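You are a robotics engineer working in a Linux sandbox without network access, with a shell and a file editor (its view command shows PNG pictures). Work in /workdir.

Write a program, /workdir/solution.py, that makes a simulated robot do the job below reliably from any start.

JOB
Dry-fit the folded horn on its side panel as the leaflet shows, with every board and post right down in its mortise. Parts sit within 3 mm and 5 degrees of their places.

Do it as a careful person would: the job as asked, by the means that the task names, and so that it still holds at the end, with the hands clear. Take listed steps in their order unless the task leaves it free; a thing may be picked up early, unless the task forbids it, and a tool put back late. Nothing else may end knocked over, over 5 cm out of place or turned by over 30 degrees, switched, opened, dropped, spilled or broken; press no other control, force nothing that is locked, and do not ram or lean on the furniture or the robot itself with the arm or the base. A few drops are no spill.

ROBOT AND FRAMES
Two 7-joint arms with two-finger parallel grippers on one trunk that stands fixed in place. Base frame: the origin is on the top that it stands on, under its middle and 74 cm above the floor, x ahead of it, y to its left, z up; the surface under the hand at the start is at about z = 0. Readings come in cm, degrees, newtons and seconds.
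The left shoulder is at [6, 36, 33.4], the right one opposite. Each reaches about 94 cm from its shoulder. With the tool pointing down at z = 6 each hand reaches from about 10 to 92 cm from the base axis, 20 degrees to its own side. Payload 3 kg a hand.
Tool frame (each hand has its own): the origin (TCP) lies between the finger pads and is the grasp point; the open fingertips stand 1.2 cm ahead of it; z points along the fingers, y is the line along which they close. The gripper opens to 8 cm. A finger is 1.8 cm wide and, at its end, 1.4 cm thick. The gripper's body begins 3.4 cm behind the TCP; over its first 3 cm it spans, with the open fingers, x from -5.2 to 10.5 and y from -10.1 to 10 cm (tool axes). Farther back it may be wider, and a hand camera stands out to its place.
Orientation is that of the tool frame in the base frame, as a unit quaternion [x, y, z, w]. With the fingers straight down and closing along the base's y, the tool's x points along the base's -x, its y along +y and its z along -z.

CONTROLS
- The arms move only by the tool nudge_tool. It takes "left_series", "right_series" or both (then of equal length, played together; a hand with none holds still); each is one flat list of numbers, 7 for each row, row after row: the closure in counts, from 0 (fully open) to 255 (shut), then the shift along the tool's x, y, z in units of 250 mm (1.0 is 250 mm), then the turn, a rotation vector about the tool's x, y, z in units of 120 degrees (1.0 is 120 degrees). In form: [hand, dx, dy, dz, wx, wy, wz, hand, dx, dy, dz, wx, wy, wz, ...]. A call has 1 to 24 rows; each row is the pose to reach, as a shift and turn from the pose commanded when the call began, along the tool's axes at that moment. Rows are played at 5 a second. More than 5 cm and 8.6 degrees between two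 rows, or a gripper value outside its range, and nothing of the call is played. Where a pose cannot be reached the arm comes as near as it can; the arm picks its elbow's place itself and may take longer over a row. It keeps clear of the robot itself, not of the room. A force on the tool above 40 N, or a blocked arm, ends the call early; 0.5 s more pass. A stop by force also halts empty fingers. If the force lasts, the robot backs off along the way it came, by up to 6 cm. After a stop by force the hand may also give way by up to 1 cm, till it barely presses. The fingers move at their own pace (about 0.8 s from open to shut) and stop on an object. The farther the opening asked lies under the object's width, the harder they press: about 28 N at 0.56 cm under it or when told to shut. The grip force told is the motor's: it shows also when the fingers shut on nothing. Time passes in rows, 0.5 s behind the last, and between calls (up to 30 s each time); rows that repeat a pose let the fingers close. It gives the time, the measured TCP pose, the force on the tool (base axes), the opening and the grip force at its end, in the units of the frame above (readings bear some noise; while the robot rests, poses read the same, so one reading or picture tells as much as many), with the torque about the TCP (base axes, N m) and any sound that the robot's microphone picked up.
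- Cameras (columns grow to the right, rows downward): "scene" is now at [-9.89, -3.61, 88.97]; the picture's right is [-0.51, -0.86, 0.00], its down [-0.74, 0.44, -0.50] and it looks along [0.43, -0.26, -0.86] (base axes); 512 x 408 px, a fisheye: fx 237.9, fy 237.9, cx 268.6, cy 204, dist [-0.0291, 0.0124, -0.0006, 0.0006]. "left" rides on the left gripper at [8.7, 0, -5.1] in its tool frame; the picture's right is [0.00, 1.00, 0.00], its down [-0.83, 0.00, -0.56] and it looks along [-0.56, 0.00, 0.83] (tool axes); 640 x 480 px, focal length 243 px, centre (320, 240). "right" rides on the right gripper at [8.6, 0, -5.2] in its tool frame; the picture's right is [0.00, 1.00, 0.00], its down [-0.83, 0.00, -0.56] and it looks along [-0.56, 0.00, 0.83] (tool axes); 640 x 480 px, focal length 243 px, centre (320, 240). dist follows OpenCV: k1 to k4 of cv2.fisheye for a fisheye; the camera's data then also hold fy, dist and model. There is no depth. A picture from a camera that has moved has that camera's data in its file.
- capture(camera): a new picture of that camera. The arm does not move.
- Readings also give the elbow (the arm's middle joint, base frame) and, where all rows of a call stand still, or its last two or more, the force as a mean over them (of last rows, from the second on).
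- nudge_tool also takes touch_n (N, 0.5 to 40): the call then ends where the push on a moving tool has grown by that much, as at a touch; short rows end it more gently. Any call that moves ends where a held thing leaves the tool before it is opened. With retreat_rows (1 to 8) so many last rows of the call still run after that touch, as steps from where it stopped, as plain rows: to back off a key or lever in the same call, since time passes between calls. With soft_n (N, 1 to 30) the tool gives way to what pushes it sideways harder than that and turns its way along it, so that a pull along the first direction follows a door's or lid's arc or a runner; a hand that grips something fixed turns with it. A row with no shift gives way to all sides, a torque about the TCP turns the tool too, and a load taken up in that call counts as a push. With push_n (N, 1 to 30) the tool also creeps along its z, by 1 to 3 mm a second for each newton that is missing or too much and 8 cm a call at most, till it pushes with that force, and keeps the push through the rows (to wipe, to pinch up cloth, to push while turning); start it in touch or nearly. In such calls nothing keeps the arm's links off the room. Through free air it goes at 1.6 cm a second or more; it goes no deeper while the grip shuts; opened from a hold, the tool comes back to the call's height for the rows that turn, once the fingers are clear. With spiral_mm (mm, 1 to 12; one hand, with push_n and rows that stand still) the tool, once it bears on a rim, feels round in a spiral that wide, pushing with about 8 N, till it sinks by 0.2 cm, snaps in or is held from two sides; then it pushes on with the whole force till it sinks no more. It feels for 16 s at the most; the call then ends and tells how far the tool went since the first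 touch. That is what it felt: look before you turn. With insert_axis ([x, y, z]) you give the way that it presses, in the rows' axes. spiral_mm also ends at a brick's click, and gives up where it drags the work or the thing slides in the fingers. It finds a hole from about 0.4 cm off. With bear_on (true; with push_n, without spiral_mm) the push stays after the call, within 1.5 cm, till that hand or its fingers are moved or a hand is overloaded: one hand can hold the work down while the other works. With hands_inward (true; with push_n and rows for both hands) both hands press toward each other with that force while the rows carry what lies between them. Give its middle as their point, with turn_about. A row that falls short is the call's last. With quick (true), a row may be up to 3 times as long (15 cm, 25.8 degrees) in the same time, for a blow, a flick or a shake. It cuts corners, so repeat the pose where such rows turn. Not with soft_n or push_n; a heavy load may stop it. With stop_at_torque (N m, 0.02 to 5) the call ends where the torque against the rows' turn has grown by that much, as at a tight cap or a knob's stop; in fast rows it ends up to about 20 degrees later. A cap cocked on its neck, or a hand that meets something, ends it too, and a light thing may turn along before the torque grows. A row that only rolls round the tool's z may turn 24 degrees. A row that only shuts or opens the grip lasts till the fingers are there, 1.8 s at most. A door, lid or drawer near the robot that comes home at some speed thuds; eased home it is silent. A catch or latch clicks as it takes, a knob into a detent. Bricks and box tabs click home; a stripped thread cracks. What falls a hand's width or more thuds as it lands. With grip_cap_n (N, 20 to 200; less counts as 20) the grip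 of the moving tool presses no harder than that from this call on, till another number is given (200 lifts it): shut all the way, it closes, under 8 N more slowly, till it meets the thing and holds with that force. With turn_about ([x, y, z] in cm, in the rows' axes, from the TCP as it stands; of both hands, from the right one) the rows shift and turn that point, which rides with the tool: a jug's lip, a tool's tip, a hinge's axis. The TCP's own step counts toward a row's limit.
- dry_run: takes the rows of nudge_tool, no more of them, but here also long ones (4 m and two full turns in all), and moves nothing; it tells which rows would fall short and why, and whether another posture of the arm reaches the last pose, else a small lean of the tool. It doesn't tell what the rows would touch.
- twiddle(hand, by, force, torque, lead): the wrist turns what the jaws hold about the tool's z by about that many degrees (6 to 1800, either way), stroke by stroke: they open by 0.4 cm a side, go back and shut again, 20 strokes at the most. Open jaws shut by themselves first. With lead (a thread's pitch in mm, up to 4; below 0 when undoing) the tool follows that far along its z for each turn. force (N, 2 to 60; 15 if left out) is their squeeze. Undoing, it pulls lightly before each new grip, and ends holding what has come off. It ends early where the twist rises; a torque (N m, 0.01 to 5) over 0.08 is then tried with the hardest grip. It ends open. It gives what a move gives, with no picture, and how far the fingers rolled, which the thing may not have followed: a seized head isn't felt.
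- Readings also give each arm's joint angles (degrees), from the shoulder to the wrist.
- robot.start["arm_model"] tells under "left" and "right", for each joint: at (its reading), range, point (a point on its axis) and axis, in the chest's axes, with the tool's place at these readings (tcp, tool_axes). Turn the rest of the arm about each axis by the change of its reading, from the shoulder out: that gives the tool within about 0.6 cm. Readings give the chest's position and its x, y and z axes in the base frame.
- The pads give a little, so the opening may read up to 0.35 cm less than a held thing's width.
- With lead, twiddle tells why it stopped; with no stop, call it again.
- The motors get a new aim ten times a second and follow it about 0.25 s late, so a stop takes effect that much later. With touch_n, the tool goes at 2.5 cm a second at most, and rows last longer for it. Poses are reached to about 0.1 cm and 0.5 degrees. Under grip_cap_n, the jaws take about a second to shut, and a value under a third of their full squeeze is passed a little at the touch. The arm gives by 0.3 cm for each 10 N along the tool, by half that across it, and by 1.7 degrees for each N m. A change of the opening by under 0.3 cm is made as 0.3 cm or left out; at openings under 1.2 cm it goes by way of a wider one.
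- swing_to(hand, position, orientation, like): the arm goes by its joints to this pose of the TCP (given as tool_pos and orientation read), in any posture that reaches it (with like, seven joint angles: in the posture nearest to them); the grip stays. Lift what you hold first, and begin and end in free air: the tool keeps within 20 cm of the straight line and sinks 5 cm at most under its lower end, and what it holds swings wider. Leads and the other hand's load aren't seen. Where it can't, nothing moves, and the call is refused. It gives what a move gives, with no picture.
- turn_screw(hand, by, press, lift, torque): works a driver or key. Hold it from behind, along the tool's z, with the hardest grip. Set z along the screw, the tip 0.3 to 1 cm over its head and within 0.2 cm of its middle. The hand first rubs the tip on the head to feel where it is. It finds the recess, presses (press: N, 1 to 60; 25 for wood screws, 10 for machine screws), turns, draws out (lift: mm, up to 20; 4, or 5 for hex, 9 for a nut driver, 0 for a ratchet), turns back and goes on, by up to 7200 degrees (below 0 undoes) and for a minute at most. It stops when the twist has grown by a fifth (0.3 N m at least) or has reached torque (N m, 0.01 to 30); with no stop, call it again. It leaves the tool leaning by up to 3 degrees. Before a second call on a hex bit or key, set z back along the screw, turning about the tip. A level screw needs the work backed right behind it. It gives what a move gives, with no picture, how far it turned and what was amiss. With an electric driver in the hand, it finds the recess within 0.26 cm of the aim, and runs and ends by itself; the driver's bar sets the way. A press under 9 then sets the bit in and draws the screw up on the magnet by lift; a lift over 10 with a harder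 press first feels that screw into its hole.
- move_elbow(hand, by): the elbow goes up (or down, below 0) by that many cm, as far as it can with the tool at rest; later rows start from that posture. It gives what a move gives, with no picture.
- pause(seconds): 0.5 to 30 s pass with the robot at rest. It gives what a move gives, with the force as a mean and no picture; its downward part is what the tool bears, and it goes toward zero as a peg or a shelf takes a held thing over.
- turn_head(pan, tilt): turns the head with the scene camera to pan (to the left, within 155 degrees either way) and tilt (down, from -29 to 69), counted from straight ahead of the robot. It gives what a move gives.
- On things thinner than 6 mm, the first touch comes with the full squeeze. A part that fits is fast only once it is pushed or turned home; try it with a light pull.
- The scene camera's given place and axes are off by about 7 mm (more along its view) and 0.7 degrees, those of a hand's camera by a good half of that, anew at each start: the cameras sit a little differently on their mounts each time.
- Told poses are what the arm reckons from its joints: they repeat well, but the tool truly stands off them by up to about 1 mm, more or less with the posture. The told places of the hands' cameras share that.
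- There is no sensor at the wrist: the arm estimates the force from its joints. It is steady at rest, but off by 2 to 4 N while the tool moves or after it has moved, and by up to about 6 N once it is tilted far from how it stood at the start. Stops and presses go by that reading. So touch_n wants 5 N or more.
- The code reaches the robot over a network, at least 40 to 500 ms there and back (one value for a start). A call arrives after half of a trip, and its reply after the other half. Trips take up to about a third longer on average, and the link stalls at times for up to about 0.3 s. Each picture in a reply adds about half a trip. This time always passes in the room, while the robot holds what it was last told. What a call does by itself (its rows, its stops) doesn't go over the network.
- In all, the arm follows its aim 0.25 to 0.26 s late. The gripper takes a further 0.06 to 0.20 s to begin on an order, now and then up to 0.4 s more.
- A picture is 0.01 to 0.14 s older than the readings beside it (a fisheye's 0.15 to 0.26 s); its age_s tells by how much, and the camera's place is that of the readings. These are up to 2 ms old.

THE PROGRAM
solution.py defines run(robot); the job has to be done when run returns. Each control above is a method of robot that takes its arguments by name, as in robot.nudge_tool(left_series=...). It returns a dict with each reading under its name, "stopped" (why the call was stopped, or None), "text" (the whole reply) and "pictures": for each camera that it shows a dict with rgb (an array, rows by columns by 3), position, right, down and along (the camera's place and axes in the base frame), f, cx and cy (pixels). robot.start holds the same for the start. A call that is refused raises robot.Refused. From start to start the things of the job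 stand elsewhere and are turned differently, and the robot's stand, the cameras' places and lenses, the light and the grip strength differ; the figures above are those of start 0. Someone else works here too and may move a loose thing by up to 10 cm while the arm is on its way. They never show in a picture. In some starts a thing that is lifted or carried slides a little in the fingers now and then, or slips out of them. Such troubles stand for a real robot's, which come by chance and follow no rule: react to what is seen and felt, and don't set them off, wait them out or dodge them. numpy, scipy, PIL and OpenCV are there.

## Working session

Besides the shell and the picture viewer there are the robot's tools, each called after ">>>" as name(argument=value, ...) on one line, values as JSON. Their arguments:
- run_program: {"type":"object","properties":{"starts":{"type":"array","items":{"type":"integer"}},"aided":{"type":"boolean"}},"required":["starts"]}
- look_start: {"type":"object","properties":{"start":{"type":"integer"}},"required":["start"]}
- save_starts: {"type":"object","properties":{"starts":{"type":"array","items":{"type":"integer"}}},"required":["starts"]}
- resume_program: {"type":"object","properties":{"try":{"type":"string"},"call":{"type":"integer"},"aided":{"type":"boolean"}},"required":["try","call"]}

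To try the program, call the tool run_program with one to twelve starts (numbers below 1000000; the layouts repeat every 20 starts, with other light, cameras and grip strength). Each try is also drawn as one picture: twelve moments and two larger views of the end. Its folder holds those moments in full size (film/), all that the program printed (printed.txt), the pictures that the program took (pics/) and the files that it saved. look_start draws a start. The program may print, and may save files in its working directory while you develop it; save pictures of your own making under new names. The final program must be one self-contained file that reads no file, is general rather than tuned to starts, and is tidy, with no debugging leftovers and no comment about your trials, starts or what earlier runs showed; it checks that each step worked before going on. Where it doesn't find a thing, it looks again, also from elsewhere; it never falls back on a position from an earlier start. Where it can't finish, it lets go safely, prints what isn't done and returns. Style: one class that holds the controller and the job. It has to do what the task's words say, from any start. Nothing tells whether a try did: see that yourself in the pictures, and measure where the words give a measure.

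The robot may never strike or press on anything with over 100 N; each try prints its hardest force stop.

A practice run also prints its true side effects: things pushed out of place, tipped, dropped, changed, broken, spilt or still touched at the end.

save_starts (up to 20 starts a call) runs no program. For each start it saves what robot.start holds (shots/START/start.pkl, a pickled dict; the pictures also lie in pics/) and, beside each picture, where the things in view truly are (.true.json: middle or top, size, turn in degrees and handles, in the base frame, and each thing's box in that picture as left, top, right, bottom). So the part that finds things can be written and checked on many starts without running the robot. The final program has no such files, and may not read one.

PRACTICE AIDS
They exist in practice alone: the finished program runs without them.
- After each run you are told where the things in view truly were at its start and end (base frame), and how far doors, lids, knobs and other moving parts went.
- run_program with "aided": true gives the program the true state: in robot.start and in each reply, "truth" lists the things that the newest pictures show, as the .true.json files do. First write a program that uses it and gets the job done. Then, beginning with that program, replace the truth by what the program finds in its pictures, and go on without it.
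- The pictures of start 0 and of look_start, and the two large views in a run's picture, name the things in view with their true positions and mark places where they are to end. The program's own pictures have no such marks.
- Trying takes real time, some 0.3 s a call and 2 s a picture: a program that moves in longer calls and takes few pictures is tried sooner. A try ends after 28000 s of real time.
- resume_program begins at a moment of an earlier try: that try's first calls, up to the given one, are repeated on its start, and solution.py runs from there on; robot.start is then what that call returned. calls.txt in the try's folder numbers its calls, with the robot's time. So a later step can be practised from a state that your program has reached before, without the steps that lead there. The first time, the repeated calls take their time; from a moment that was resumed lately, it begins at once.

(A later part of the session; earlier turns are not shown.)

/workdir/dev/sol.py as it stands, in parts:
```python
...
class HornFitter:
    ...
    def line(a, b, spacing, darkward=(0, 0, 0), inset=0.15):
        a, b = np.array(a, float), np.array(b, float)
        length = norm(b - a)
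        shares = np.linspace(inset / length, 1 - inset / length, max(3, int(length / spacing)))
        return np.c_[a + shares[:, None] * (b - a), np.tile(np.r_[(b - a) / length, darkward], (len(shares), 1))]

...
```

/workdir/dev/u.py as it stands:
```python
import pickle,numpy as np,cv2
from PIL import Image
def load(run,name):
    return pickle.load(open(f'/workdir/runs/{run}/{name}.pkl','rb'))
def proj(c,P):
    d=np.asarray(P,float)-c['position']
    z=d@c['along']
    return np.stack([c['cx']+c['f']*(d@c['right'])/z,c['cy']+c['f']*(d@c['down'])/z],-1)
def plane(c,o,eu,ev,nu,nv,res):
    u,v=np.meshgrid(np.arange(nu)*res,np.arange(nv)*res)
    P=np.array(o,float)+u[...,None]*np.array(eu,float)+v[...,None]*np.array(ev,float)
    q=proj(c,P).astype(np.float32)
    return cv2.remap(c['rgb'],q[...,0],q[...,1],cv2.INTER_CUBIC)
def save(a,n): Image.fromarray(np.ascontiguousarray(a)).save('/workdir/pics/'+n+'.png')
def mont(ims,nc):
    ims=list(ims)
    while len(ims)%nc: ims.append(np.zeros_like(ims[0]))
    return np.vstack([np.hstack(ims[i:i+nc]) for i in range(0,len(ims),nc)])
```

```bash
cd /workdir; cat > dev/flt.py <<'E'
import sys,re
for r in sys.argv[2:]:
    L=open(f'/workdir/runs/{r}/printed.txt').read().split('\n'); print('==',r); n=0; last=''
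    for l in L:
        if 'inspect' in l: last=l
        bad='STOP' in l or 'SLIP' in l or 'GONE' in l or 'SOUND' in l or ('insert' in l and 'insert 0.0' not in l)
        if bad:
            if last: print(last[:70]); last=''
            print('   ',re.sub(r"\['t: [\d.]+', ",'',l).replace('out of reach, approached as far as the arm can','OOR')[:150]); n+=1
            if n>=int(sys.argv[1]): break
E
python3 dev/flt.py 12 008_start3 008_start4 008_start5 008_start7 008_start11 008_start15 008_start16
```

```text
== 008_start3
[228s #48] inspect post right (0, 60, 0, 0) [0.006 0.019 0.029 0.    0
    [234s #49]    truth [ 0.03 -0.08  0.23] 1 SLIP
[357s #73] inspect end board right (0, 0, np.float64(0.0), 0) [-0.009 
    [365s #74] STOP right stopped in row 4 (right hand): the held thing left the tool; the commanded pose is now the measured one "right joints allow a tu
    [367s #75]    truth [  0.04 -14.73 -14.57] 90 SLIP
    [372s #76]    truth [ -0.01 -15.44  -4.39] 90 SLIP
    [378s #77]    truth [ -0.01 -15.41  -3.11] 90 SLIP
== 008_start4
[82s #18] inspect spine right (0, 0, np.float64(0.0), 0) [-0.043  0.05
    [97s #20]    truth [ 0.07 -0.13 -1.53] 0 SLIP
    [102s #20] STOP right stopped in row 7 (right hand): the force on the tool changed by as much as was asked; the commanded pose now lies on the row's l
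    [102s #21]    truth [ 0.09 -0.03 -1.5 ] 1 SLIP
    [108s #22]    truth [ 0.05  0.   -1.14] 1 SLIP
    [115s #22] insert 0.15 [ 0.016 -0.256  1.15  -0.19   0.047 -0.324] [-4.6, -9.4, 29.5] [0.02, -0.05, -0.02]
    [115s #23]    truth [ 0.05  0.07 -1.07] 2 SLIP
    [123s #23] insert -0.15 [-0.054 -0.256  1.12  -0.028  0.048 -0.324] [-3.8, 1.0, 27.8] [0.25, 0.19, 0.04]
    [123s #24]    truth [ 0.02  0.07 -1.04] 2 SLIP
    [130s #24] insert 0.3 [ 0.005 -0.153  1.09  -0.352  0.21  -0.001] [-3.7, -18.8, 27.9] [0.16, 0.1, 0.15]
    [130s #25]    truth [ 0.05 -0.02 -1.01] 1 SLIP
    [138s #25] insert -0.3 [-0.143 -0.225  1.1    0.053 -0.033 -0.243] [-2.9, 8.0, 26.7] [0.02, 0.34, -0.09]
    [138s #26]    truth [ 0.01  0.04 -1.02] 2 SLIP
== 008_start5
[127s #30] inspect medium divider right (0, 0, np.float64(0.0), 10) [-
    [168s #35] STOP left None 'left hand OOR: row 8 (row 8: the arm would meet the other arm; short by 2.0 cm and 3.0 degrees)', "left joints allow a turn
[203s #42] inspect deflector left (0, 180, np.float64(0.0), 0) [-0.217
    [226s #46]    truth [0.05 0.01 0.25] 1 SLIP
[280s #54] inspect post left (330, 330, 0, 0) [-0.259  0.082  0.019  0
    [286s #55]    truth [ 0.09 -0.08  0.21] 1 SLIP
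    [303s #58]    truth [-0.02 -0.14  0.24] 1 SLIP
[396s #73] inspect end board left (0, 0, np.float64(0.0), 0) [-0.285  
    [402s #74]    truth [ 0.06 -0.    0.27] 0 SLIP
    [406s #75]    truth [-0.05 -0.05  0.26] 0 SLIP
    [417s #77]    truth [ 0.07 -0.08  0.23] 2 SLIP
[432s #79] inspect end board right (0, 0, np.float64(0.0), 10) [-0.171
    [452s #83]    truth [ 0.05 -0.05  0.21] 1 SLIP
    [458s #83] insert 0.15 [ 0.288  0.044  0.33   0.229 -0.466  0.026] [-2.5, -1.9, 8.7] [0.08, -0.01, -0.19]
    [458s #84]    truth [0.11 0.01 0.19] 2 SLIP
    [465s #84] insert -0.15 [-0.144  0.025  0.179 -0.351  0.229  0.094] [-0.3, -0.2, 5.4] [-0.1, 0.42, 0.17]
== 008_start7
[71s #18] inspect spine left (0, 180, np.float64(0.0), 0) [ 0.085 -0.0
    [90s #21]    truth [-0.03  0.02 -1.21] 0 SLIP
    [95s #22]    truth [-0.06 -0.02 -1.29] 0 SLIP
    [102s #22] insert 0.15 [0.11  0.217 1.316 0.127 0.047 0.325] [-2.4, 13.4, 23.0] [0.12, 0.0, -0.12]
    [102s #23]    truth [ 0.01  0.02 -1.19] 1 SLIP
    [110s #23] insert -0.15 [ 0.014  0.117  1.276 -0.036 -0.439  0.324] [-2.5, -1.2, 19.2] [0.07, -0.13, -0.09]
    [110s #24]    truth [-0.07  0.02 -1.25] 0 SLIP
    [117s #24] insert 0.3 [0.109 0.234 1.225 0.128 0.128 0.082] [-3.0, 20.1, 24.4] [0.12, 0.09, -0.3]
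    [117s #25]    truth [ 0.01 -0.02 -1.2 ] 1 SLIP
    [124s #25] insert -0.3 [ 0.015  0.056  1.226 -0.036 -0.52   0.243] [-1.0, -6.2, 16.7] [0.0, -0.14, -0.11]
    [124s #26]    truth [-0.06 -0.03 -1.2 ] 0 SLIP
    [129s #27]    truth [-0.06  0.04 -1.2 ] 0 SLIP
[216s #41] inspect short divider right (0, 0, np.float64(0.0), 20) [ 0
    [228s #43]    truth [-0.03 -0.03 -0.92] 0 SLIP
== 008_start11
[72s #18] inspect spine right (0, 0, np.float64(0.0), 0) [-0.064  0.01
    [86s #20] STOP right stopped in row 2 (right hand): the held thing left the tool; the commanded pose is now the measured one "right joints allow a tur
    [86s #21]    truth [  0.03   4.61 -11.1 ] 90 SLIP
    [98s #22]    truth [ 0.01  4.62 -2.97] 90 SLIP
[108s #24] inspect long divider right (0, 0, np.float64(0.0), 0) [-0.0
    [124s #26] STOP right stopped in row 7 (right hand): the force on the tool changed by as much as was asked; the commanded pose now lies on the row's l
    [129s #28]    truth [ 0.05 -0.    0.68] 5 SLIP
    [136s #28] insert 0.15 [ 0.228  0.068  0.7   -0.396 -0.572  0.117] [-3.6, -0.9, 19.1] [-0.26, -0.13, -0.12]
    [136s #29]    truth [ 0.02 -0.02  0.67] 5 SLIP
    [142s #29] insert -0.15 [-0.182  0.112  0.65  -0.395 -0.573  0.002] [-4.3, -1.0, 17.3] [-0.35, -0.07, -0.05]
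    [142s #30]    truth [ 0.03 -0.07  0.62] 5 SLIP
    [149s #30] insert 0.3 [ 0.363  0.084  0.69  -0.395 -0.458  0.001] [-3.4, -1.2, 17.7] [-0.31, 0.01, 0.06]
    [149s #31]    truth [ 0.07 -0.04  0.68] 5 SLIP
    [156s #31] insert -0.3 [-0.272  0.148  0.61   0.177 -0.572  0.115] [-2.5, -1.9, 15.2] [-0.14, -0.01, 0.06]
== 008_start15
[76s #18] inspect spine left (0, 180, np.float64(0.0), 0) [-0.143  0.0
    [102s #22]    truth [-0.1  -0.07  0.01] 1 SLIP
    [110s #22] insert 0.15 [ 0.068  0.066  0.281  0.113 -0.371  0.003] [-1.3, 5.9, 9.6] [-0.2, -0.31, 0.11]
    [110s #23]    truth [-0.07 -0.15 -0.07] 1 SLIP
    [117s #23] insert -0.15 [-0.046 -0.003  0.191  0.032  0.116  0.162] [1.8, -5.4, 4.8] [0.4, -0.21, 0.18]
    [119s #24]    truth [-0.19 -0.07 -0.17] 0 SLIP
[130s #26] inspect long divider left (0, 0, np.float64(0.0), 0) [-0.12
    [157s #30]    truth [-0.13 -0.03 -0.01] 1 SLIP
[254s #44] inspect deflector left (0, 180, np.float64(0.0), 0) [-0.075
    [290s #48] STOP left None 'left hand OOR: row 4 (row 4: the arm would meet the other arm; short by 1.9 cm and 6.0 degrees)', "left joints allow a turn
[349s #56] inspect post left (300, 300, 0, 0) [-0.185  0.02  -0.002  0
    [355s #57]    truth [-0.02  0.08 -0.03] 1 SLIP
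    [373s #60]    truth [-0.08  0.   -0.19] 1 SLIP
    [381s #60] insert 0.15 [ 0.227 -0.015  0.191 -0.036  0.258 -0.231] [-1.4, -2.6, 5.8] [0.34, -0.28, 0.22]
    [383s #61]    truth [-0.19 -0.03 -0.17] 2 SLIP
[456s #70] inspect baffle left (180, 0, np.float64(-0.5), 0) [ 0.19   
    [470s #72]    truth [ 0.1   0.07 -0.29] 0 SLIP
== 008_start16
[89s #24] inspect long divider left (0, 0, np.float64(0.0), 0) [-0.11 
    [109s #28]    truth [-0.07 -0.04 -0.09] 1 SLIP
    [115s #28] insert 0.15 [ 0.093 -0.059  0.426 -0.3   -0.226  0.345] [-5.2, 2.7, 8.2] [0.19, -0.12, 0.3]
    [115s #29]    truth [-0.02 -0.06 -0.05] 1 SLIP
    [121s #29] insert -0.15 [-0.078  0.055 -0.004  0.273 -0.228  0.23 ] [2.7, 0.5, -1.0] [0.11, -0.23, -0.09]
[260s #56] inspect post left (330, 330, 0, 0) [-0.074  0.037  0.037  0
    [270s #58]    truth [ 0.02 -0.05 -0.15] 1 SLIP
    [275s #59]    truth [-0.03 -0.05 -0.17] 1 SLIP
[342s #69] inspect baffle left (180, 0, np.float64(-0.5), 0) [ 0.042 -
    [354s #71]    truth [ 0.01  0.09 -0.27] 0 SLIP
```

```bash
cd /workdir; for s in 4 7 11 15 16; do echo == $s; grep -n "calib" runs/008_start$s/printed.txt;  grep -E "#(18|19|20|21|22)\]" runs/008_start$s/printed.txt | grep -v -E "survey|parts" | cut -c1-140 | head -11; done; echo; grep -h -E "truth" runs/008_start7/printed.txt | awk '{printf "%s ", $0; if(NR%3==0) print ""}' | sed 's/truth//g; s/  */ /g' | cut -c1-200
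```

```text
== 4
1:[25s #6] calibration right [ 0.256  0.176  0.044 -0.551  0.003  0.151] [ 38.981 -26.956   1.47   -0.051   0.      0.   ] 0.891 5
5:[64s #14] calibration left [ 0.378 -0.027  0.381 -0.471  0.13  -0.419] [ 38.965 -26.964   1.412   0.131   0.      0.   ] 0.858 5
[82s #18] inspect spine right (0, 0, np.float64(0.0), 0) [-0.043  0.052  0.068  0.082  0.     0.   ] 0.824
[89s #18] grip 0.88 [ 0.077 -0.105 -0.01  -0.     0.115  0.031]
[89s #19] hold [-0.005  0.097  0.007  0.083  0.313] 0.937
[89s #19]    truth [0.12 0.01 0.07] 0 
[89s #19] held [-0.047  0.097  0.008  0.083  0.313  0.   ] [ 0.092  0.105 -0.01   0.031 -0.115 -0.   ]
[97s #19] over 0.86
[97s #20] hold [-0.401 -0.004 -1.46   0.027 -0.292] 0.824
[97s #20]    truth [ 0.07 -0.13 -1.53] 0 SLIP
[102s #20] STOP right stopped in row 7 (right hand): the force on the tool changed by as much as was asked; the commanded pose now lies on t
[102s #21] hold [-0.254 -0.014 -1.47   0.082 -0.434] 0.909
[102s #21]    truth [ 0.09 -0.03 -1.5 ] 1 SLIP
== 7
1:[24s #6] calibration right [ 0.062  0.148  0.134  0.747 -0.226  0.034] [ 34.081 -26.924   1.508  -0.161   0.      0.   ] 0.896 5
5:[62s #14] calibration left [-0.198 -0.443 -0.61   0.28  -0.101 -0.181] [ 33.936 -26.991   1.424   0.08    0.      0.   ] 0.84 5
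[71s #18] inspect spine left (0, 180, np.float64(0.0), 0) [ 0.085 -0.006  0.12  -0.073  0.     0.   ] 0.658
[78s #18] grip 0.87 [ 0.014  0.047  0.014 -0.     0.115 -0.108]
[78s #19] hold [ 0.002 -0.02   0.028  0.046  0.916] 0.733
[78s #19]    truth [ 0.05 -0.05  0.14] 0 
[78s #19] held [-0.119 -0.02   0.029  0.046  0.916 -0.   ] [ 0.029 -0.047  0.014 -0.108 -0.115  0.   ]
[85s #19] over 0.87
[85s #20] hold [0.    0.001 0.009 0.043 0.506] 0.651
[85s #20]    truth [0.03 0.01 0.08] 0 
[90s #21] hold [-0.386 -0.007 -1.028 -0.171 -0.984] 0.745
[90s #21]    truth [-0.03  0.02 -1.21] 0 SLIP
[93s #21] lag [ 0.051  0.116  1.326  0.127 -0.034  0.243] [ 0.061  0.087  1.326  0.046 -0.115  0.324]
== 11
1:[22s #6] calibration right [ 0.141  0.103  0.34   0.404  0.202 -0.172] [29.002 -6.991  1.48  -0.105  0.     0.   ] 0.868 5
5:[55s #14] calibration left [0.132 0.062 0.078 0.459 0.239 0.077] [28.976 -6.918  1.556 -0.139  0.     0.   ] 0.887 5
[72s #18] inspect spine right (0, 0, np.float64(0.0), 0) [-0.064  0.019  0.009  0.029  0.     0.   ] 0.908
[78s #18] grip 0.88 [ 0.039 -0.049 -0.07   0.     0.115 -0.306]
[78s #19] hold [ 0.002  0.029 -0.017 -0.125  0.256] 0.861
[78s #19]    truth [0.05 0.02 0.  ] 0 
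[78s #19] held [-0.032  0.029 -0.017 -0.125  0.256 -0.   ] [ 0.055  0.049 -0.07  -0.306 -0.115  0.   ]
[84s #19] over 0.88
[84s #20] hold [-0.002 -0.001  0.011 -0.038 -0.095] 0.803
[84s #20]    truth [-0.03 -0.   -0.07] 0 
[86s #20] STOP right stopped in row 2 (right hand): the held thing left the tool; the commanded pose is now the measured one ['t: 86.4', "ri
[86s #21] hold [ 0.394  0.081 -0.004  0.553  2.973] 0.283
[86s #21]    truth [  0.03   4.61 -11.1 ] 90 SLIP
== 15
1:[25s #6] calibration right [ 0.288 -0.089 -0.469  0.016 -0.314 -0.166] [ 29.043 -21.989   1.503  -0.029   0.      0.   ] 0.871 5
5:[65s #14] calibration left [ 0.134  0.218 -0.156 -0.157  0.064 -0.072] [ 29.032 -22.065   1.539  -0.375   0.      0.   ] 0.883 5
[76s #18] inspect spine left (0, 180, np.float64(0.0), 0) [-0.143  0.057  0.006  0.047  0.     0.   ] 0.875
[83s #18] grip 0.89 [ 0.019  0.048  0.019  0.114 -0.115 -0.213]
[83s #19] hold [ 0.011  0.038  0.03  -0.424  0.593] 0.894
[83s #19]    truth [-0.1   0.07  0.03] 0 
[83s #19] held [-0.068  0.038  0.031 -0.424  0.593 -0.   ] [ 0.003 -0.032  0.019 -0.213  0.115  0.114]
[90s #19] over 0.89
[90s #20] hold [-0.004 -0.003  0.019 -0.024 -1.137] 0.817
[90s #20]    truth [-0.11 -0.13 -0.06] 0 
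[96s #21] hold [-0.    -0.001  0.014 -0.1    0.174] 0.815
[96s #21]    truth [-0.1  -0.05 -0.08] 0 
[99s #21] lag [-0.044 -0.024  0.761  0.113 -0.047  0.001] [ 0.035  0.026  0.721  0.113 -0.047  0.001]
== 16
1:[21s #6] calibration right [-0.319  0.29  -0.154  0.762  0.19  -0.387] [ 38.91  -17.041   1.394  -0.164   0.      0.   ] 0.878 5
5:[51s #14] calibration left [-0.244  0.092 -0.74   0.702 -0.162 -0.358] [ 39.03  -17.01    1.574  -0.261   0.      0.   ] 0.891 5
[58s #18] inspect spine left (0, 180, np.float64(0.0), 0) [-0.132  0.028  0.103 -0.083  0.     0.   ] 0.824
[64s #18] grip 0.9 [-0.02   0.021  0.024  0.     0.115 -0.229]
[64s #19] hold [ 0.014  0.065  0.07  -0.308  0.42 ] 0.929
[64s #19]    truth [-0.06 -0.04 -0.  ] 0 
[64s #19] held [-0.042  0.066  0.07  -0.308  0.42   0.   ] [-0.005 -0.021  0.024 -0.229 -0.115  0.001]
[70s #19] over 0.9
[70s #20] hold [-0.001  0.012 -0.059  0.077  1.272] 0.814
[70s #20]    truth [-0.04 -0.07 -0.  ] 0 
[75s #21] hold [ 0.002  0.001  0.119 -0.022 -0.04 ] 0.777
[75s #21]    truth [ 0.03 -0.08  0.01] 0 
[77s #21] lag [0.019 0.008 0.816 0.115 0.048 0.161] [0.019 0.008 0.776 0.115 0.048 0.161]

[78s #19] [ 0.05 -0.05 0.14] 0 [85s #20] [0.03 0.01 0.08] 0 [90s #21] [-0.03 0.02 -1.21] 0 SLIP 
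[95s #22] [-0.06 -0.02 -1.29] 0 SLIP [102s #23] [ 0.01 0.02 -1.19] 1 SLIP [110s #24] [-0.07 0.02 -1.25] 0 SLIP 
[117s #25] [ 0.01 -0.02 -1.2 ] 1 SLIP [124s #26] [-0.06 -0.03 -1.2 ] 0 SLIP [129s #27] [-0.06 0.04 -1.2 ] 0 SLIP 
[147s #30] [0.06 0.01 0.1 ] 0 [152s #31] [0.05 0.09 0.03] 0 [158s #32] [0.02 0.09 0.04] 0 
[165s #33] [0.08 0.07 0.12] 0 [189s #36] [-0.08 -0.01 0.04] 0 [195s #37] [-0.13 -0.08 -0.04] 0 
[200s #38] [-0.11 -0.05 0.01] 0 [207s #39] [-0.1 -0.12 0.04] 0 [222s #42] [-0.07 -0.02 0.03] 0 
[228s #43] [-0.03 -0.03 -0.92] 0 SLIP [234s #44] [-0.08 -0.12 -0.86] 0 SLIP [239s #45] [ 0.02 -0.02 -0.92] 0 SLIP 
[246s #46] [ 0.01 -0.11 -0.91] 0 SLIP [253s #47] [-0.04 -0.03 -0.89] 0 SLIP [260s #48] [-0.03 -0.03 -0.83] 0 SLIP 
[267s #49] [-0.11 -0.03 -0.89] 0 SLIP [272s #50] [-0.08 -0.02 -0.87] 0 SLIP [288s #53] [-0.13 -0.09 0.07] 0 
[294s #54] [-0.12 -0.06 -0.05] 0 [300s #55] [-0.09 -0.01 0.02] 0 [307s #56] [-0.11 -0.05 0.05] 0 
[323s #59] [-0.12 0.06 0.04] 1 SLIP [330s #60] [-0.06 -0.06 0.05] 1 SLIP [335s #61] [-0.09 -0.03 0.05] 1 SLIP 
[342s #62] [-0.08 -0.08 0.04] 1 SLIP [364s #65] [ 0.08 0. -0.01] 1 SLIP [370s #66] [ 0.01 -0.01 -0.07] 1 SLIP 
[376s #67] [-0.09 -0.03 0.01] 1 SLIP [383s #68] [-0.06 -0.02 0.03] 1 SLIP [413s #72] [ 0.15 -0.01 0.06] 0 
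[422s #73] [-0.02 0.18 0.07] 0 [427s #74] [0.02 0.1 0.06] 0 [435s #75] [0.04 0.09 0.07] 0 
[458s #78] [-0.15 -0.05 -0.08] 0 [465s #79] [-0.06 -0.06 -0.14] 0 [470s #80] [-0.02 -0.08 -0.08] 0 
[476s #81] [-0.09 -0.08 -0.09] 1 SLIP [483s #82] [-0.04 -0.09 -0.08] 0 [490s #83] [-0.04 -0.05 -0.16] 1 SLIP 
[497s #84] [-0.01 -0.09 -0.17] 1 SLIP [505s #85] [-0.06 -0.07 -0.12] 1 SLIP [510s #86] [-0.04 -0.06 -0.14] 2 SLIP 
[528s #89] [ 0.15 -0.03 0.02] 0 [533s #90] [ 0. 0.03 -0.04] 0 [538s #91] [ 0.07 0.07 -0.03] 0 
[545s #92] [0.06 0.04 0.02] 0 [568s #95] [-0.05 0.04 0.09] 0 [573s #96] [-0.08 -0.01 -1.32] 0 SLIP 
[578s #97] [-0.14 -0.04 -1.28] 0 SLIP [583s #98] [-0.14 -0.16 -1.32] 3 SLIP [590s #99] [-0.24 -0.07 -0.56] 1 SLIP 
[596s #100] [-0.25 -0.02 -0.54] 0 SLIP [604s #101] [-0.08 -0.01 -0.45] 2 SLIP [611s #102] [-0.2 -0.01 -0.41] 0 SLIP 
[616s #103] [-0.18 -0.01 -0.49] 0 SLIP 
```

View /workdir/runs/008_start3/film.png

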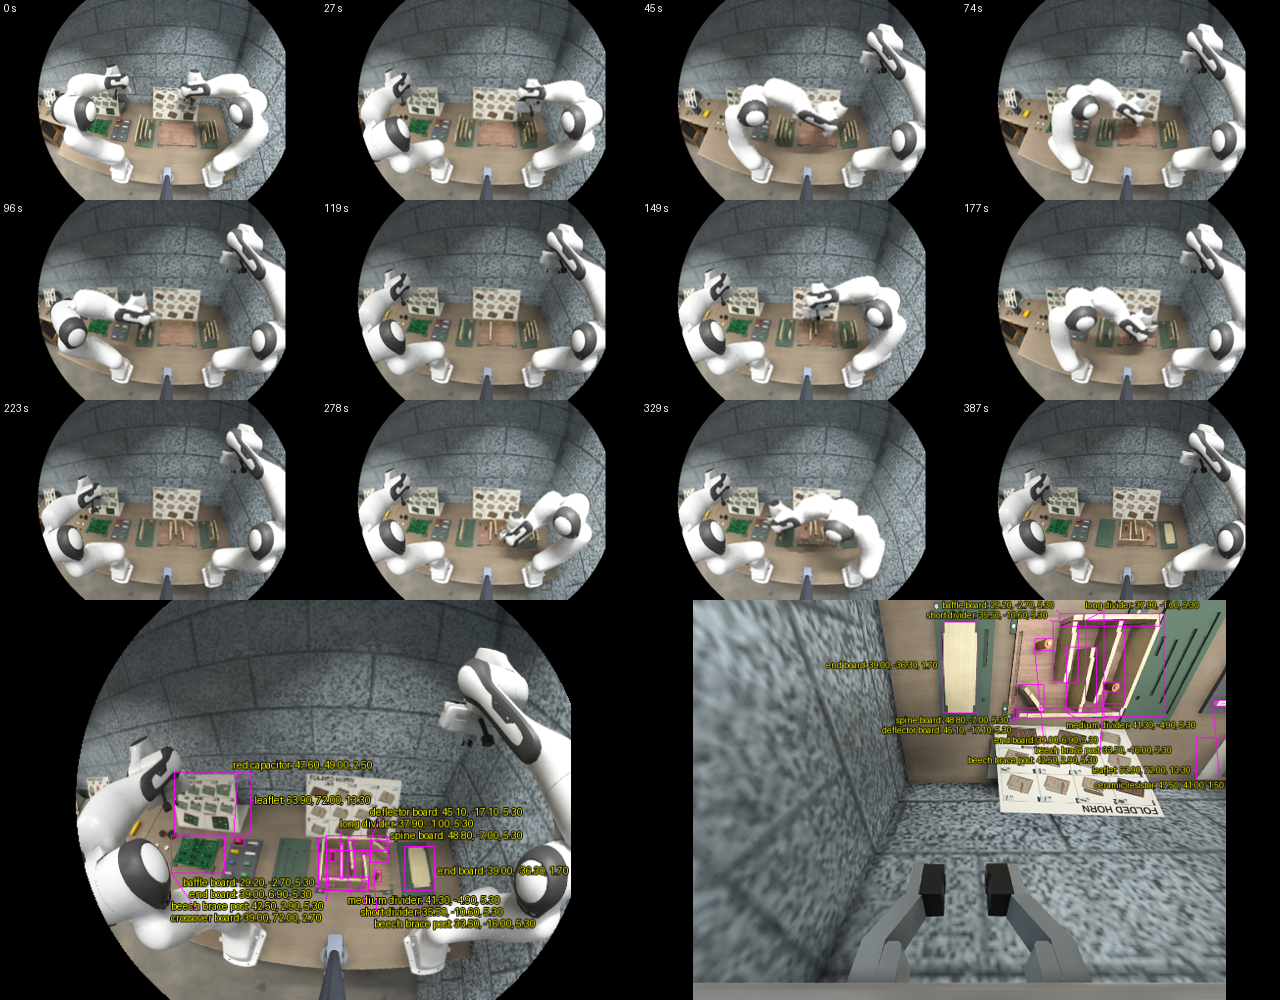

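```bash
cd /workdir/dev; cat > /tmp/a.py <<'E'
import sys; sys.path.insert(0,'/workdir/dev')
from u import *
out=[]
for n in ('gl180','gl255'):
    c=load('004_start0',n)['pictures']['left']
    # right tool at (40.03,-20.01,25.97), yaw 90: closing along x; near face of the fingers at y=-19.1
    res=0.0125
    im=plane(c,(40.03-5+0.0,-19.05,25.97+6),(1,0,0),(0,0,-1),800,680,res)
    for k in range(11): cv2.line(im,(k*80,0),(k*80,680),(255,0,0) if k==5 else (255,255,0),1)
    for k in range(9): cv2.line(im,(0,k*80),(800,k*80),(255,0,0) if k==6 else (255,255,0),1)
    out.append(im)
save(mont(out,2),'m1')
E
python3 /tmp/a.py
```

```text
(no output)
```

View /workdir/pics/m1.png

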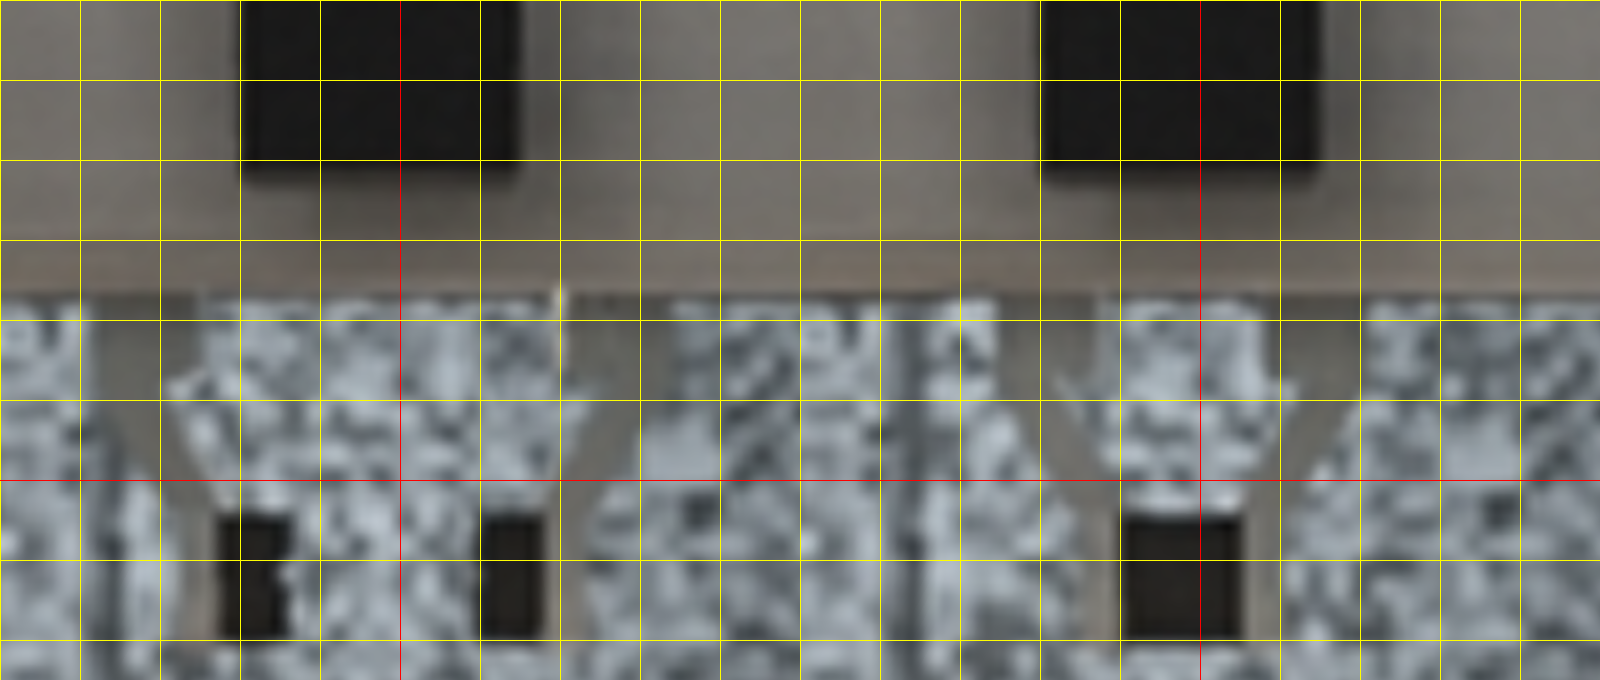

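```bash
cd /workdir; grep -h calib runs/008_start{2,3,5}/printed.txt; grep -E "#(7[0-9]|8[0-7])\]" runs/008_start7/printed.txt | grep -v -E "hold|over" | cut -c1-130 | sed -n '1,32p'; for s in 3 4 5 7 15 16; do echo == $s; grep -E "inspect|insert 0.0|after" runs/008_start$s/printed.txt | sed 's/np.float64//; s/  */ /g' | awk '/inspect/{printf "\n%s", substr($0,index($0,"inspect")+8,70)} /insert/{match($0,/\[[^]]*\] \[/); printf " | ins %s", substr($0,index($0,"0.0 ")+4,22)} /after/{printf " | aft %s", substr($0,index($0,"after")+6,22)}'; echo; done
```

```text
[21s #6] calibration right [ 0.396 -0.12   0.007 -0.666 -0.287 -0.138] [ 29.029 -17.011   1.501  -0.002   0.      0.   ] 0.91 5
[52s #14] calibration left [ 0.028 -0.307 -0.07  -0.131 -0.08  -0.15 ] [ 28.971 -16.99    1.455  -0.089   0.      0.   ] 0.871 5
[21s #6] calibration right [-0.174  0.076  0.106  0.319 -0.535  0.552] [39.021 -6.998  1.355 -0.022  0.     0.   ] 0.875 5
[50s #14] calibration left [-0.042  0.095 -0.063  0.581 -0.195  0.191] [38.964 -7.017  1.485 -0.075  0.     0.   ] 0.911 5
[21s #6] calibration right [-0.146  0.177  0.169  0.     0.26   0.027] [ 33.979 -12.006   1.331   0.256   0.      0.   ] 0.896 5
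[52s #14] calibration left [-0.085  0.287 -0.449  0.374 -0.54  -0.147] [ 34.011 -11.972   1.586  -0.555   0.      0.   ] 0.898 5
[407s #71] inspect baffle right (180, 180, np.float64(0.0), 0) [-0.138  0.087  0.015 -0.074  0.     0.   ] 0.956
[413s #71] grip 0.87 [-0.005 -0.018  0.018 -0.344 -0.114 -0.121]
[413s #72]    truth [ 0.15 -0.01  0.06] 0 
[413s #72] held [ 0.037 -0.029  0.118 -0.311 -0.19   0.   ] [ 0.02   0.027  0.018 -0.121 -0.114  0.344]
[422s #73]    truth [-0.02  0.18  0.07] 0 
[427s #74]    truth [0.02 0.1  0.06] 0 
[431s #74] lag [-0.18  -0.044  0.852  0.308  0.23  -0.23 ] [ 0.034 -0.013  0.792 -0.265  0.343 -0.232]
[433s #74] insert 0.0 [ 0.104 -0.023  0.002 -0.265  0.343 -0.232] [-0.8, -0.2, -0.7] [0.06, -0.06, 0.21]
[435s #74] press [ 0.13  -0.033 -0.128 -0.265 -0.    -0.23 ] [-0.8, 0.0, 0.7]
[435s #75]    truth [0.04 0.09 0.07] 0 
[441s #76] after [ 0.143 -0.006 -0.035 -0.122  0.     0.   ] 0.941
[452s #77] inspect baffle left (180, 0, np.float64(-0.5), 0) [-0.068 -0.012  0.04  -0.195  0.     0.   ] 0.676
[458s #77] grip 0.87 [ 0.107 -0.069 -0.106  0.     0.    -0.001]
[458s #78]    truth [-0.15 -0.05 -0.08] 0 
[458s #78] held [ 0.007  0.026 -0.221  0.079 -0.857  0.   ] [-0.107 -0.069 -0.106 -0.001  0.     0.   ]
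[465s #79]    truth [-0.06 -0.06 -0.14] 0 
[470s #80]    truth [-0.02 -0.08 -0.08] 0 
[473s #80] lag [-0.123  0.144  0.964 -0.325  0.162 -0.   ] [-0.034 -0.063  0.964  0.161  0.162  0.   ]
[476s #80] insert 0.0 [ 0.043 -0.032  0.513  0.162  0.486  0.163] [-0.9, 4.7, 8.0] [-0.32, -0.37, -0.06]
[476s #81]    truth [-0.09 -0.08 -0.09] 1 SLIP
[480s #81] lag [-0.104  0.175  0.954 -0.163  0.243  0.081] [-0.004 -0.075  0.954 -0.163  0.243  0.081]
[483s #81] insert 0.15 [ 0.117 -0.025  0.205 -0.163  0.081  0.081] [-1.0, -1.5, -0.2] [-0.02, -0.53, -0.03]
[483s #82]    truth [-0.04 -0.09 -0.08] 0 
[488s #82] lag [-0.094  0.176  1.004 -0.163  0.243  0.081] [ 0.016 -0.024  0.874 -0.163  0.243  0.081]
[490s #82] insert -0.15 [-0.34  -0.064  0.69  -0.081  0.891  0.082] [-2.3, 1.6, 9.1] [-0.22, -0.12, 0.09]
[490s #83]    truth [-0.04 -0.05 -0.16] 1 SLIP
[495s #83] lag [-0.174  0.165  1.014 -0.163  0.243  0.081] [ 0.086  0.005  0.944 -0.163  0.243  0.081]
[497s #83] insert 0.3 [ 0.153 -0.025  0.292 -0.163  0.567  0.081] [-0.8, -5.3, 1.0] [-0.16, -0.23, 0.2]
[497s #84]    truth [-0.01 -0.09 -0.17] 1 SLIP
[502s #84] lag [-0.074  0.176  1.034 -0.163  0.243  0.081] [-0.024 -0.024  0.894 -0.163  0.243  0.081]
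[505s #84] insert -0.3 [-0.532 -0.044  0.65  -0.162  1.054  0.081] [-1.3, 2.8, 8.1] [-0.41, -0.08, 0.09]
[505s #85]    truth [-0.06 -0.07 -0.12] 1 SLIP
== 3

spine left (0, 180, (0.0), 0) [ 0.003 -0.017 0.072 0.032 0. 0. ] 0.846 | ins [ 0.022 0.001 0.005 0. | aft [-0.012 -0.021 0.068 0
long divider left (0, 0, (0.0), 0) [ 0.006 -0.016 0.273 -0.024 0. 0. ] | ins [-0.028 -0.005 0.015 0 | aft [0.025 0.008 0.031 0.1
medium divider right (0, 0, (0.0), 0) [-0.033 0.017 0.095 0.136 0. 0.  | ins [-0.042 0.02 -0.015 -0 | aft [ 0.033 -0.02 0.047 0.
short divider left (0, 0, (0.0), 0) [0.059 0.033 0.024 0.135 0. 0. ] 0 | ins [ 0.011 -0.027 0.035 - | aft [ 0.031 -0.004 0.036 -
deflector left (0, 180, (0.0), 0) [ 0.008 -0.017 0.079 0.201 0. 0. ] 0 | ins [-0.016 0.044 0.035 -0 | aft [-0.006 0.04 0.003 0.0
post right (0, 60, 0, 0) [0.006 0.019 0.029 0. 0. 0. ] 0.814 | ins [-0.041 0.048 -0.045 0 | aft [ 0.009 -0.041 -0.049 
post right (60, 330, 0, 0) [-0.025 -0.046 0.066 -0. 0. 0. ] 0.874 | ins [-0.017 0.041 0.005 0. | aft [ 0.002 -0.008 0.027 -
baffle right (0, 0, (0.5), 0) [ 0.014 0.03 0.066 -0.141 0. 0. ] 0.812 | ins [ 0.026 0.037 -0.008 0 | aft [ 0.027 -0.016 0.156 -
end board right (0, 0, (0.0), 0) [-0.047 0.032 0.043 -0.004 0. 0. ] 0. | ins [-0.02 0.069 -0.015 -0 | aft [ 0.052 0.028 0.051 -0
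end board right (0, 0, (0.0), 0) [-0.009 0.001 0.061 0.103 0. 0. ] 0.9 | ins [-0.012 -0.02 -0.066 0 | aft [ 0.286 -0.006 0.099 0
== 4

spine right (0, 0, (0.0), 0) [-0.043 0.052 0.068 0.082 0. 0. ] 0.824 | ins [ 0.005 -0.197 1.219 - | aft [-0.024 -0.04 0.084 0.
long divider right (0, 0, (0.0), 0) [-0.018 0.052 0.058 0.072 0. 0. ]  | ins [ 0.005 0.025 -0.02 -0 | aft [0.068 0.032 0.008 0.0
medium divider right (0, 0, (0.0), 0) [0.059 0.007 0.111 0.065 0. 0. ] | ins [ 0.016 0.013 0.03 0.2 | aft [0.05 0.041 0.015 0.08
short divider right (0, 0, (-1.5), 0) [0.061 0.059 0.083 0.011 0. 0. ] | ins [-0.017 -0.039 0.01 -0 | aft [ 0.058 -0.031 0.034 0
deflector right (0, 0, (0.0), 0) [0.014 0.037 0.079 0.128 0. 0. ] 0.98 | ins [-0.048 0.028 -0.009 0 | aft [ 0.053 -0.009 0.045 0
post right (330, 60, 0, 0) [ 0.117 0.004 0.005 -0. 0. 0. ] 0.887 | ins [ 0.015 -0.087 0.031 - | aft [ 0.053 -0.047 -0.006 
post left (300, 0, 0, 0) [ 0.062 -0.021 0.038 0. 0. 0. ] 0.857 | ins [ 0.098 0.021 0.05 -0. | aft [ 0.079 -0.056 -0.059 
baffle right (180, 180, (0.0), 0) [-0.094 -0.052 0.099 0.143 0. 0. ] 0 | ins [ 0.007 -0.01 -0.03 0. | aft [ 0.082 -0.036 -0.043 
baffle left (180, 0, (-0.5), 0) [-0.032 -0.005 0.138 0.164 0. 0. ] 0.8 | ins [ 0.002 -0.069 0.098 - | aft [-0.016 -0.066 0.112 -
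end board left (0, 0, (0.0), 0) [ 0.095 0.006 0.117 -0.029 0. 0. ] 0.8 | ins [ 0.029 0.003 0.037 -0 | aft [ 0.024 -0.027 0.048 -
end board right (0, 0, (0.0), 0) [ 0.04 -0.004 0.059 0.168 0. 0. ] 0.9 | ins [ 0.087 -0.025 -0.03 - | aft [0.047 0.016 0.041 0.1
== 5

spine left (0, 180, (0.0), 0) [-0.273 -0.013 0.05 -0.017 0. 0. ] 0.879 | ins [-0.018 0.031 0.004 0. | aft [-0.025 -0.023 0.113 0
long divider left (0, 0, (0.0), 0) [-0.266 -0.019 0.042 0.076 0. 0. ]  | ins [-0.025 -0. -0.026 -0. | aft [-0.023 -0.075 0.022 0
medium divider right (0, 0, (0.0), 10) [-0.114 0.027 0.079 -0.011 0. 0 | ins [ 0.034 -0. 0.019 0.02 | aft [-0.001 0.016 0.087 0.
short divider left (180, 180, (0.0), 0) [ 0.233 -0.02 0.021 -0.168 0.  | ins [-0.019 0.058 -0.036 0 | aft [-0.067 0.101 0.047 -0
deflector left (0, 180, (0.0), 0) [-0.217 -0.03 0.031 0.303 0. 0. ] 0. | ins [-0.053 0.011 -0.025 - | aft [-0.074 -0.017 0.056 -
post right (0, 60, 0, 0) [-0.073 0.015 0.029 0. 0. 0. ] 0.826 | ins [ 0.018 -0.006 -0.001  | aft [ 0.026 -0.03 -0.022 -
post left (330, 330, 0, 0) [-0.259 0.082 0.019 0. 0. 0. ] 0.892 | ins [ 0.102 0.059 -0.105 0 | aft [ 0.077 -0.05 -0.045 -
baffle right (180, 180, (0.0), 10) [ 0.135 -0.011 0.043 0.009 0. 0. ]  | ins [ 0.023 0.025 -0.051 - | aft [0.02 0.02 0.018 0.251
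baffle left (180, 0, (-0.5), 0) [ 0.445 0.031 -0.048 0.18 0. 0. ] 0.96 | ins [-0.099 0.001 -0.168 0 | aft [-0.027 0.092 -0. 0.02
end board left (0, 0, (0.0), 0) [-0.285 0.001 0.063 0.015 0. 0. ] 0.91 | ins [-0.04 -0.015 0.035 -0 | aft [-0.111 0.017 -0.012 -
end board right (0, 0, (0.0), 10) [-0.171 0.025 0.022 0.026 0. 0. ] 0. | ins [-0.052 0.02 0.21 0.10 | aft [-0.1 0.006 0.046 -0.1
== 7

spine left (0, 180, (0.0), 0) [ 0.085 -0.006 0.12 -0.073 0. 0. ] 0.658 | ins [ 0.092 0.157 1.316 0. | aft [-0.055 0.054 0.113 -0
long divider left (0, 0, (0.0), 0) [ 0.051 -0.008 0.138 0.461 0. 0. ]  | ins [ 0.009 -0.044 0.006 - | aft [0.032 0.008 0.024 0.1
medium divider right (0, 0, (0.0), 0) [ 0.122 -0.06 0.094 -0.056 0. 0. | ins [ 0.033 0.052 0.002 0. | aft [ 0.062 0.02 0.057 -0.
short divider right (0, 0, (0.0), 20) [ 0.098 -0.085 0.099 -0.102 0. 0 | ins [ 0.028 -0.001 0.862 - | aft the stop); the command | aft [-0.032 -0.052 0.105 -
deflector right (0, 0, (0.0), 0) [-0.082 -0.028 0.091 0.146 0. 0. ] 0. | ins [ 0.01 0.047 -0.008 -0 | aft [ 0.004 -0.019 0.07 -0
post right (330, 60, 0, 0) [ 0.089 -0.131 -0.005 -0. 0. 0. ] 0.79 | ins [-0.011 0.057 0.002 0. | aft [ 0.043 0.048 -0.019 0
post left (300, 0, 0, 0) [ 0.014 0.02 0.026 -0. 0. 0. ] 0.738 | ins [ 0.03 0.011 0.176 -0. | aft [-0.074 0.012 -0.01 -0
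baffle right (180, 180, (0.0), 0) [-0.138 0.087 0.015 -0.074 0. 0. ] 0 | ins [ 0.104 -0.023 0.002 - | aft [ 0.143 -0.006 -0.035 
baffle left (180, 0, (-0.5), 0) [-0.068 -0.012 0.04 -0.195 0. 0. ] 0.6 | ins [ 0.043 -0.032 0.513 0 | aft [ 0.034 -0.102 0.069 0
end board left (0, 0, (0.0), 0) [ 0.075 -0.002 0.138 0.138 0. 0. ] 0.8 | ins [ 0.043 -0.004 0.166 - | aft [ 0.061 -0.028 0.292 0
end board right (0, 0, (0.0), 10) [ 0.074 -0.117 0.071 0.007 0. 0. ] 0 | aft the stop); the command | ins [ 0.219 -0.001 1.863 0 | aft the stop); the command | aft [-0.025 -0.023 0.05 -0
== 15

spine left (0, 180, (0.0), 0) [-0.143 0.057 0.006 0.047 0. 0. ] 0.875 | ins [-0.003 0.085 0.201 0. | aft [-0.123 -0.089 0.058 -
long divider left (0, 0, (0.0), 0) [-0.12 0.048 0.011 0.092 0. 0. ] 0. | ins [-0.028 0.058 0.032 0. | aft [-0.046 0.043 -0.022 0
medium divider right (0, 0, (0.0), 15) [-0.004 -0.02 0.05 0.066 0. 0.  | ins [ 0.01 0.031 -0.013 -0 | aft [ 0.078 0.056 0.064 -0
short divider right (0, 0, (-2.5), 25) [0.013 0.021 0.087 0.058 0. 0.  | ins [ 0.029 0.013 -0.001 - | aft [ 0.102 0.012 0.102 -0
deflector left (0, 180, (0.0), 0) [-0.075 0.029 0.034 0.031 0. 0. ] 0. | ins [-0.062 0.031 -0.019 - | aft [-0.092 0.014 0.043 -0
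post right (330, 60, 0, 0) [ 0.013 -0.019 0.002 0. 0. 0. ] 0.81 | ins [ 0.04 -0.007 -0.012 - | aft [-0.019 0.027 -0.008 -
post left (300, 300, 0, 0) [-0.185 0.02 -0.002 0. 0. 0. ] 0.904 | ins [ 0.049 0.041 0.201 -0 | aft [ 0.098 0.026 -0.007 -
baffle right (180, 180, (0.0), 10) [-0.021 0.006 0.034 0.129 0. 0. ] 0 | ins [-0.03 -0.007 -0.013 - | aft [-0.073 -0.069 -0.003 
baffle left (180, 0, (-0.5), 0) [ 0.19 0.014 -0.069 -0.014 0. 0. ] 0.9 | ins [-0.025 -0.017 0.212 - | aft [-0.095 0.018 -0.098 0
end board right (0, 0, (0.0), 10) [-0.008 -0.031 0.043 -0.13 0. 0. ] 0 | ins [-0.017 0.056 0.007 0. | aft [0.027 0.051 0.061 0.2
end board left (0, 180, (0.0), 0) [-0.182 0.029 -0.001 -0.026 0. 0. ]  | ins [-0.033 0.67 8.412 -0. | aft [-0.208 -0.257 0.079 -
== 16

spine left (0, 180, (0.0), 0) [-0.132 0.028 0.103 -0.083 0. 0. ] 0.824 | ins [-0.02 0.058 -0.024 0. | aft [-0.018 -0.01 0.14 0.0
long divider left (0, 0, (0.0), 0) [-0.11 0.024 0.093 0.043 0. 0. ] 0. | ins [0.022 0.021 0.366 0.0 | aft [-0.059 0.004 0.07 0.3
medium divider right (0, 0, (0.0), 0) [0.112 0.073 0.141 0.141 0. 0. ] | ins [ 0.011 -0.017 -0.044  | aft [ 0.044 0.024 0.116 -0
short divider right (0, 0, (0.0), 10) [0.091 0.057 0.125 0.165 0. 0. ] | ins [ 0.006 -0.016 0.036 0 | aft [-0.005 -0.022 0.115 0
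deflector right (0, 0, (0.0), 0) [-0.016 -0.053 0.121 -0.154 0. 0. ] 0 | ins [ 0.039 -0.043 0.056 0 | aft [ 0.033 -0.053 0.085 0
post right (0, 30, 0, 0) [ 0.12 0.052 0.068 -0. 0. 0. ] 0.81 | ins [-0.002 -0.013 0.016 0 | aft [ 0.036 -0.014 -0.029 
post left (330, 330, 0, 0) [-0.074 0.037 0.037 0. 0. 0. ] 0.922 | ins [ 0.015 -0.019 0.046 0 | aft [ 0.046 -0.027 -0.022 
baffle right (180, 180, (0.0), 0) [-0.151 -0.077 0.087 -0.067 0. 0. ]  | ins [-0.016 0.053 0.016 0. | aft [-0.034 0.031 -0.02 -0
baffle left (180, 0, (-0.5), 0) [ 0.042 -0.013 -0.024 0.046 0. 0. ] 0. | ins [-0.033 -0.016 0.168 0 | aft [-0.019 0.032 0.062 0.
end board left (0, 0, (0.0), 0) [-0.067 0.014 0.059 0.183 0. 0. ] 0.84 | ins [ 0.001 0.028 0.066 -0 | aft [-0.051 -0.01 0.083 -0
end board right (0, 0, (0.0), 0) [0.136 0.028 0.066 0.013 0. 0. ] 0.84 | ins [ 0.031 0.016 0.046 0. | aft [ 0.024 -0.007 0.098 -
```

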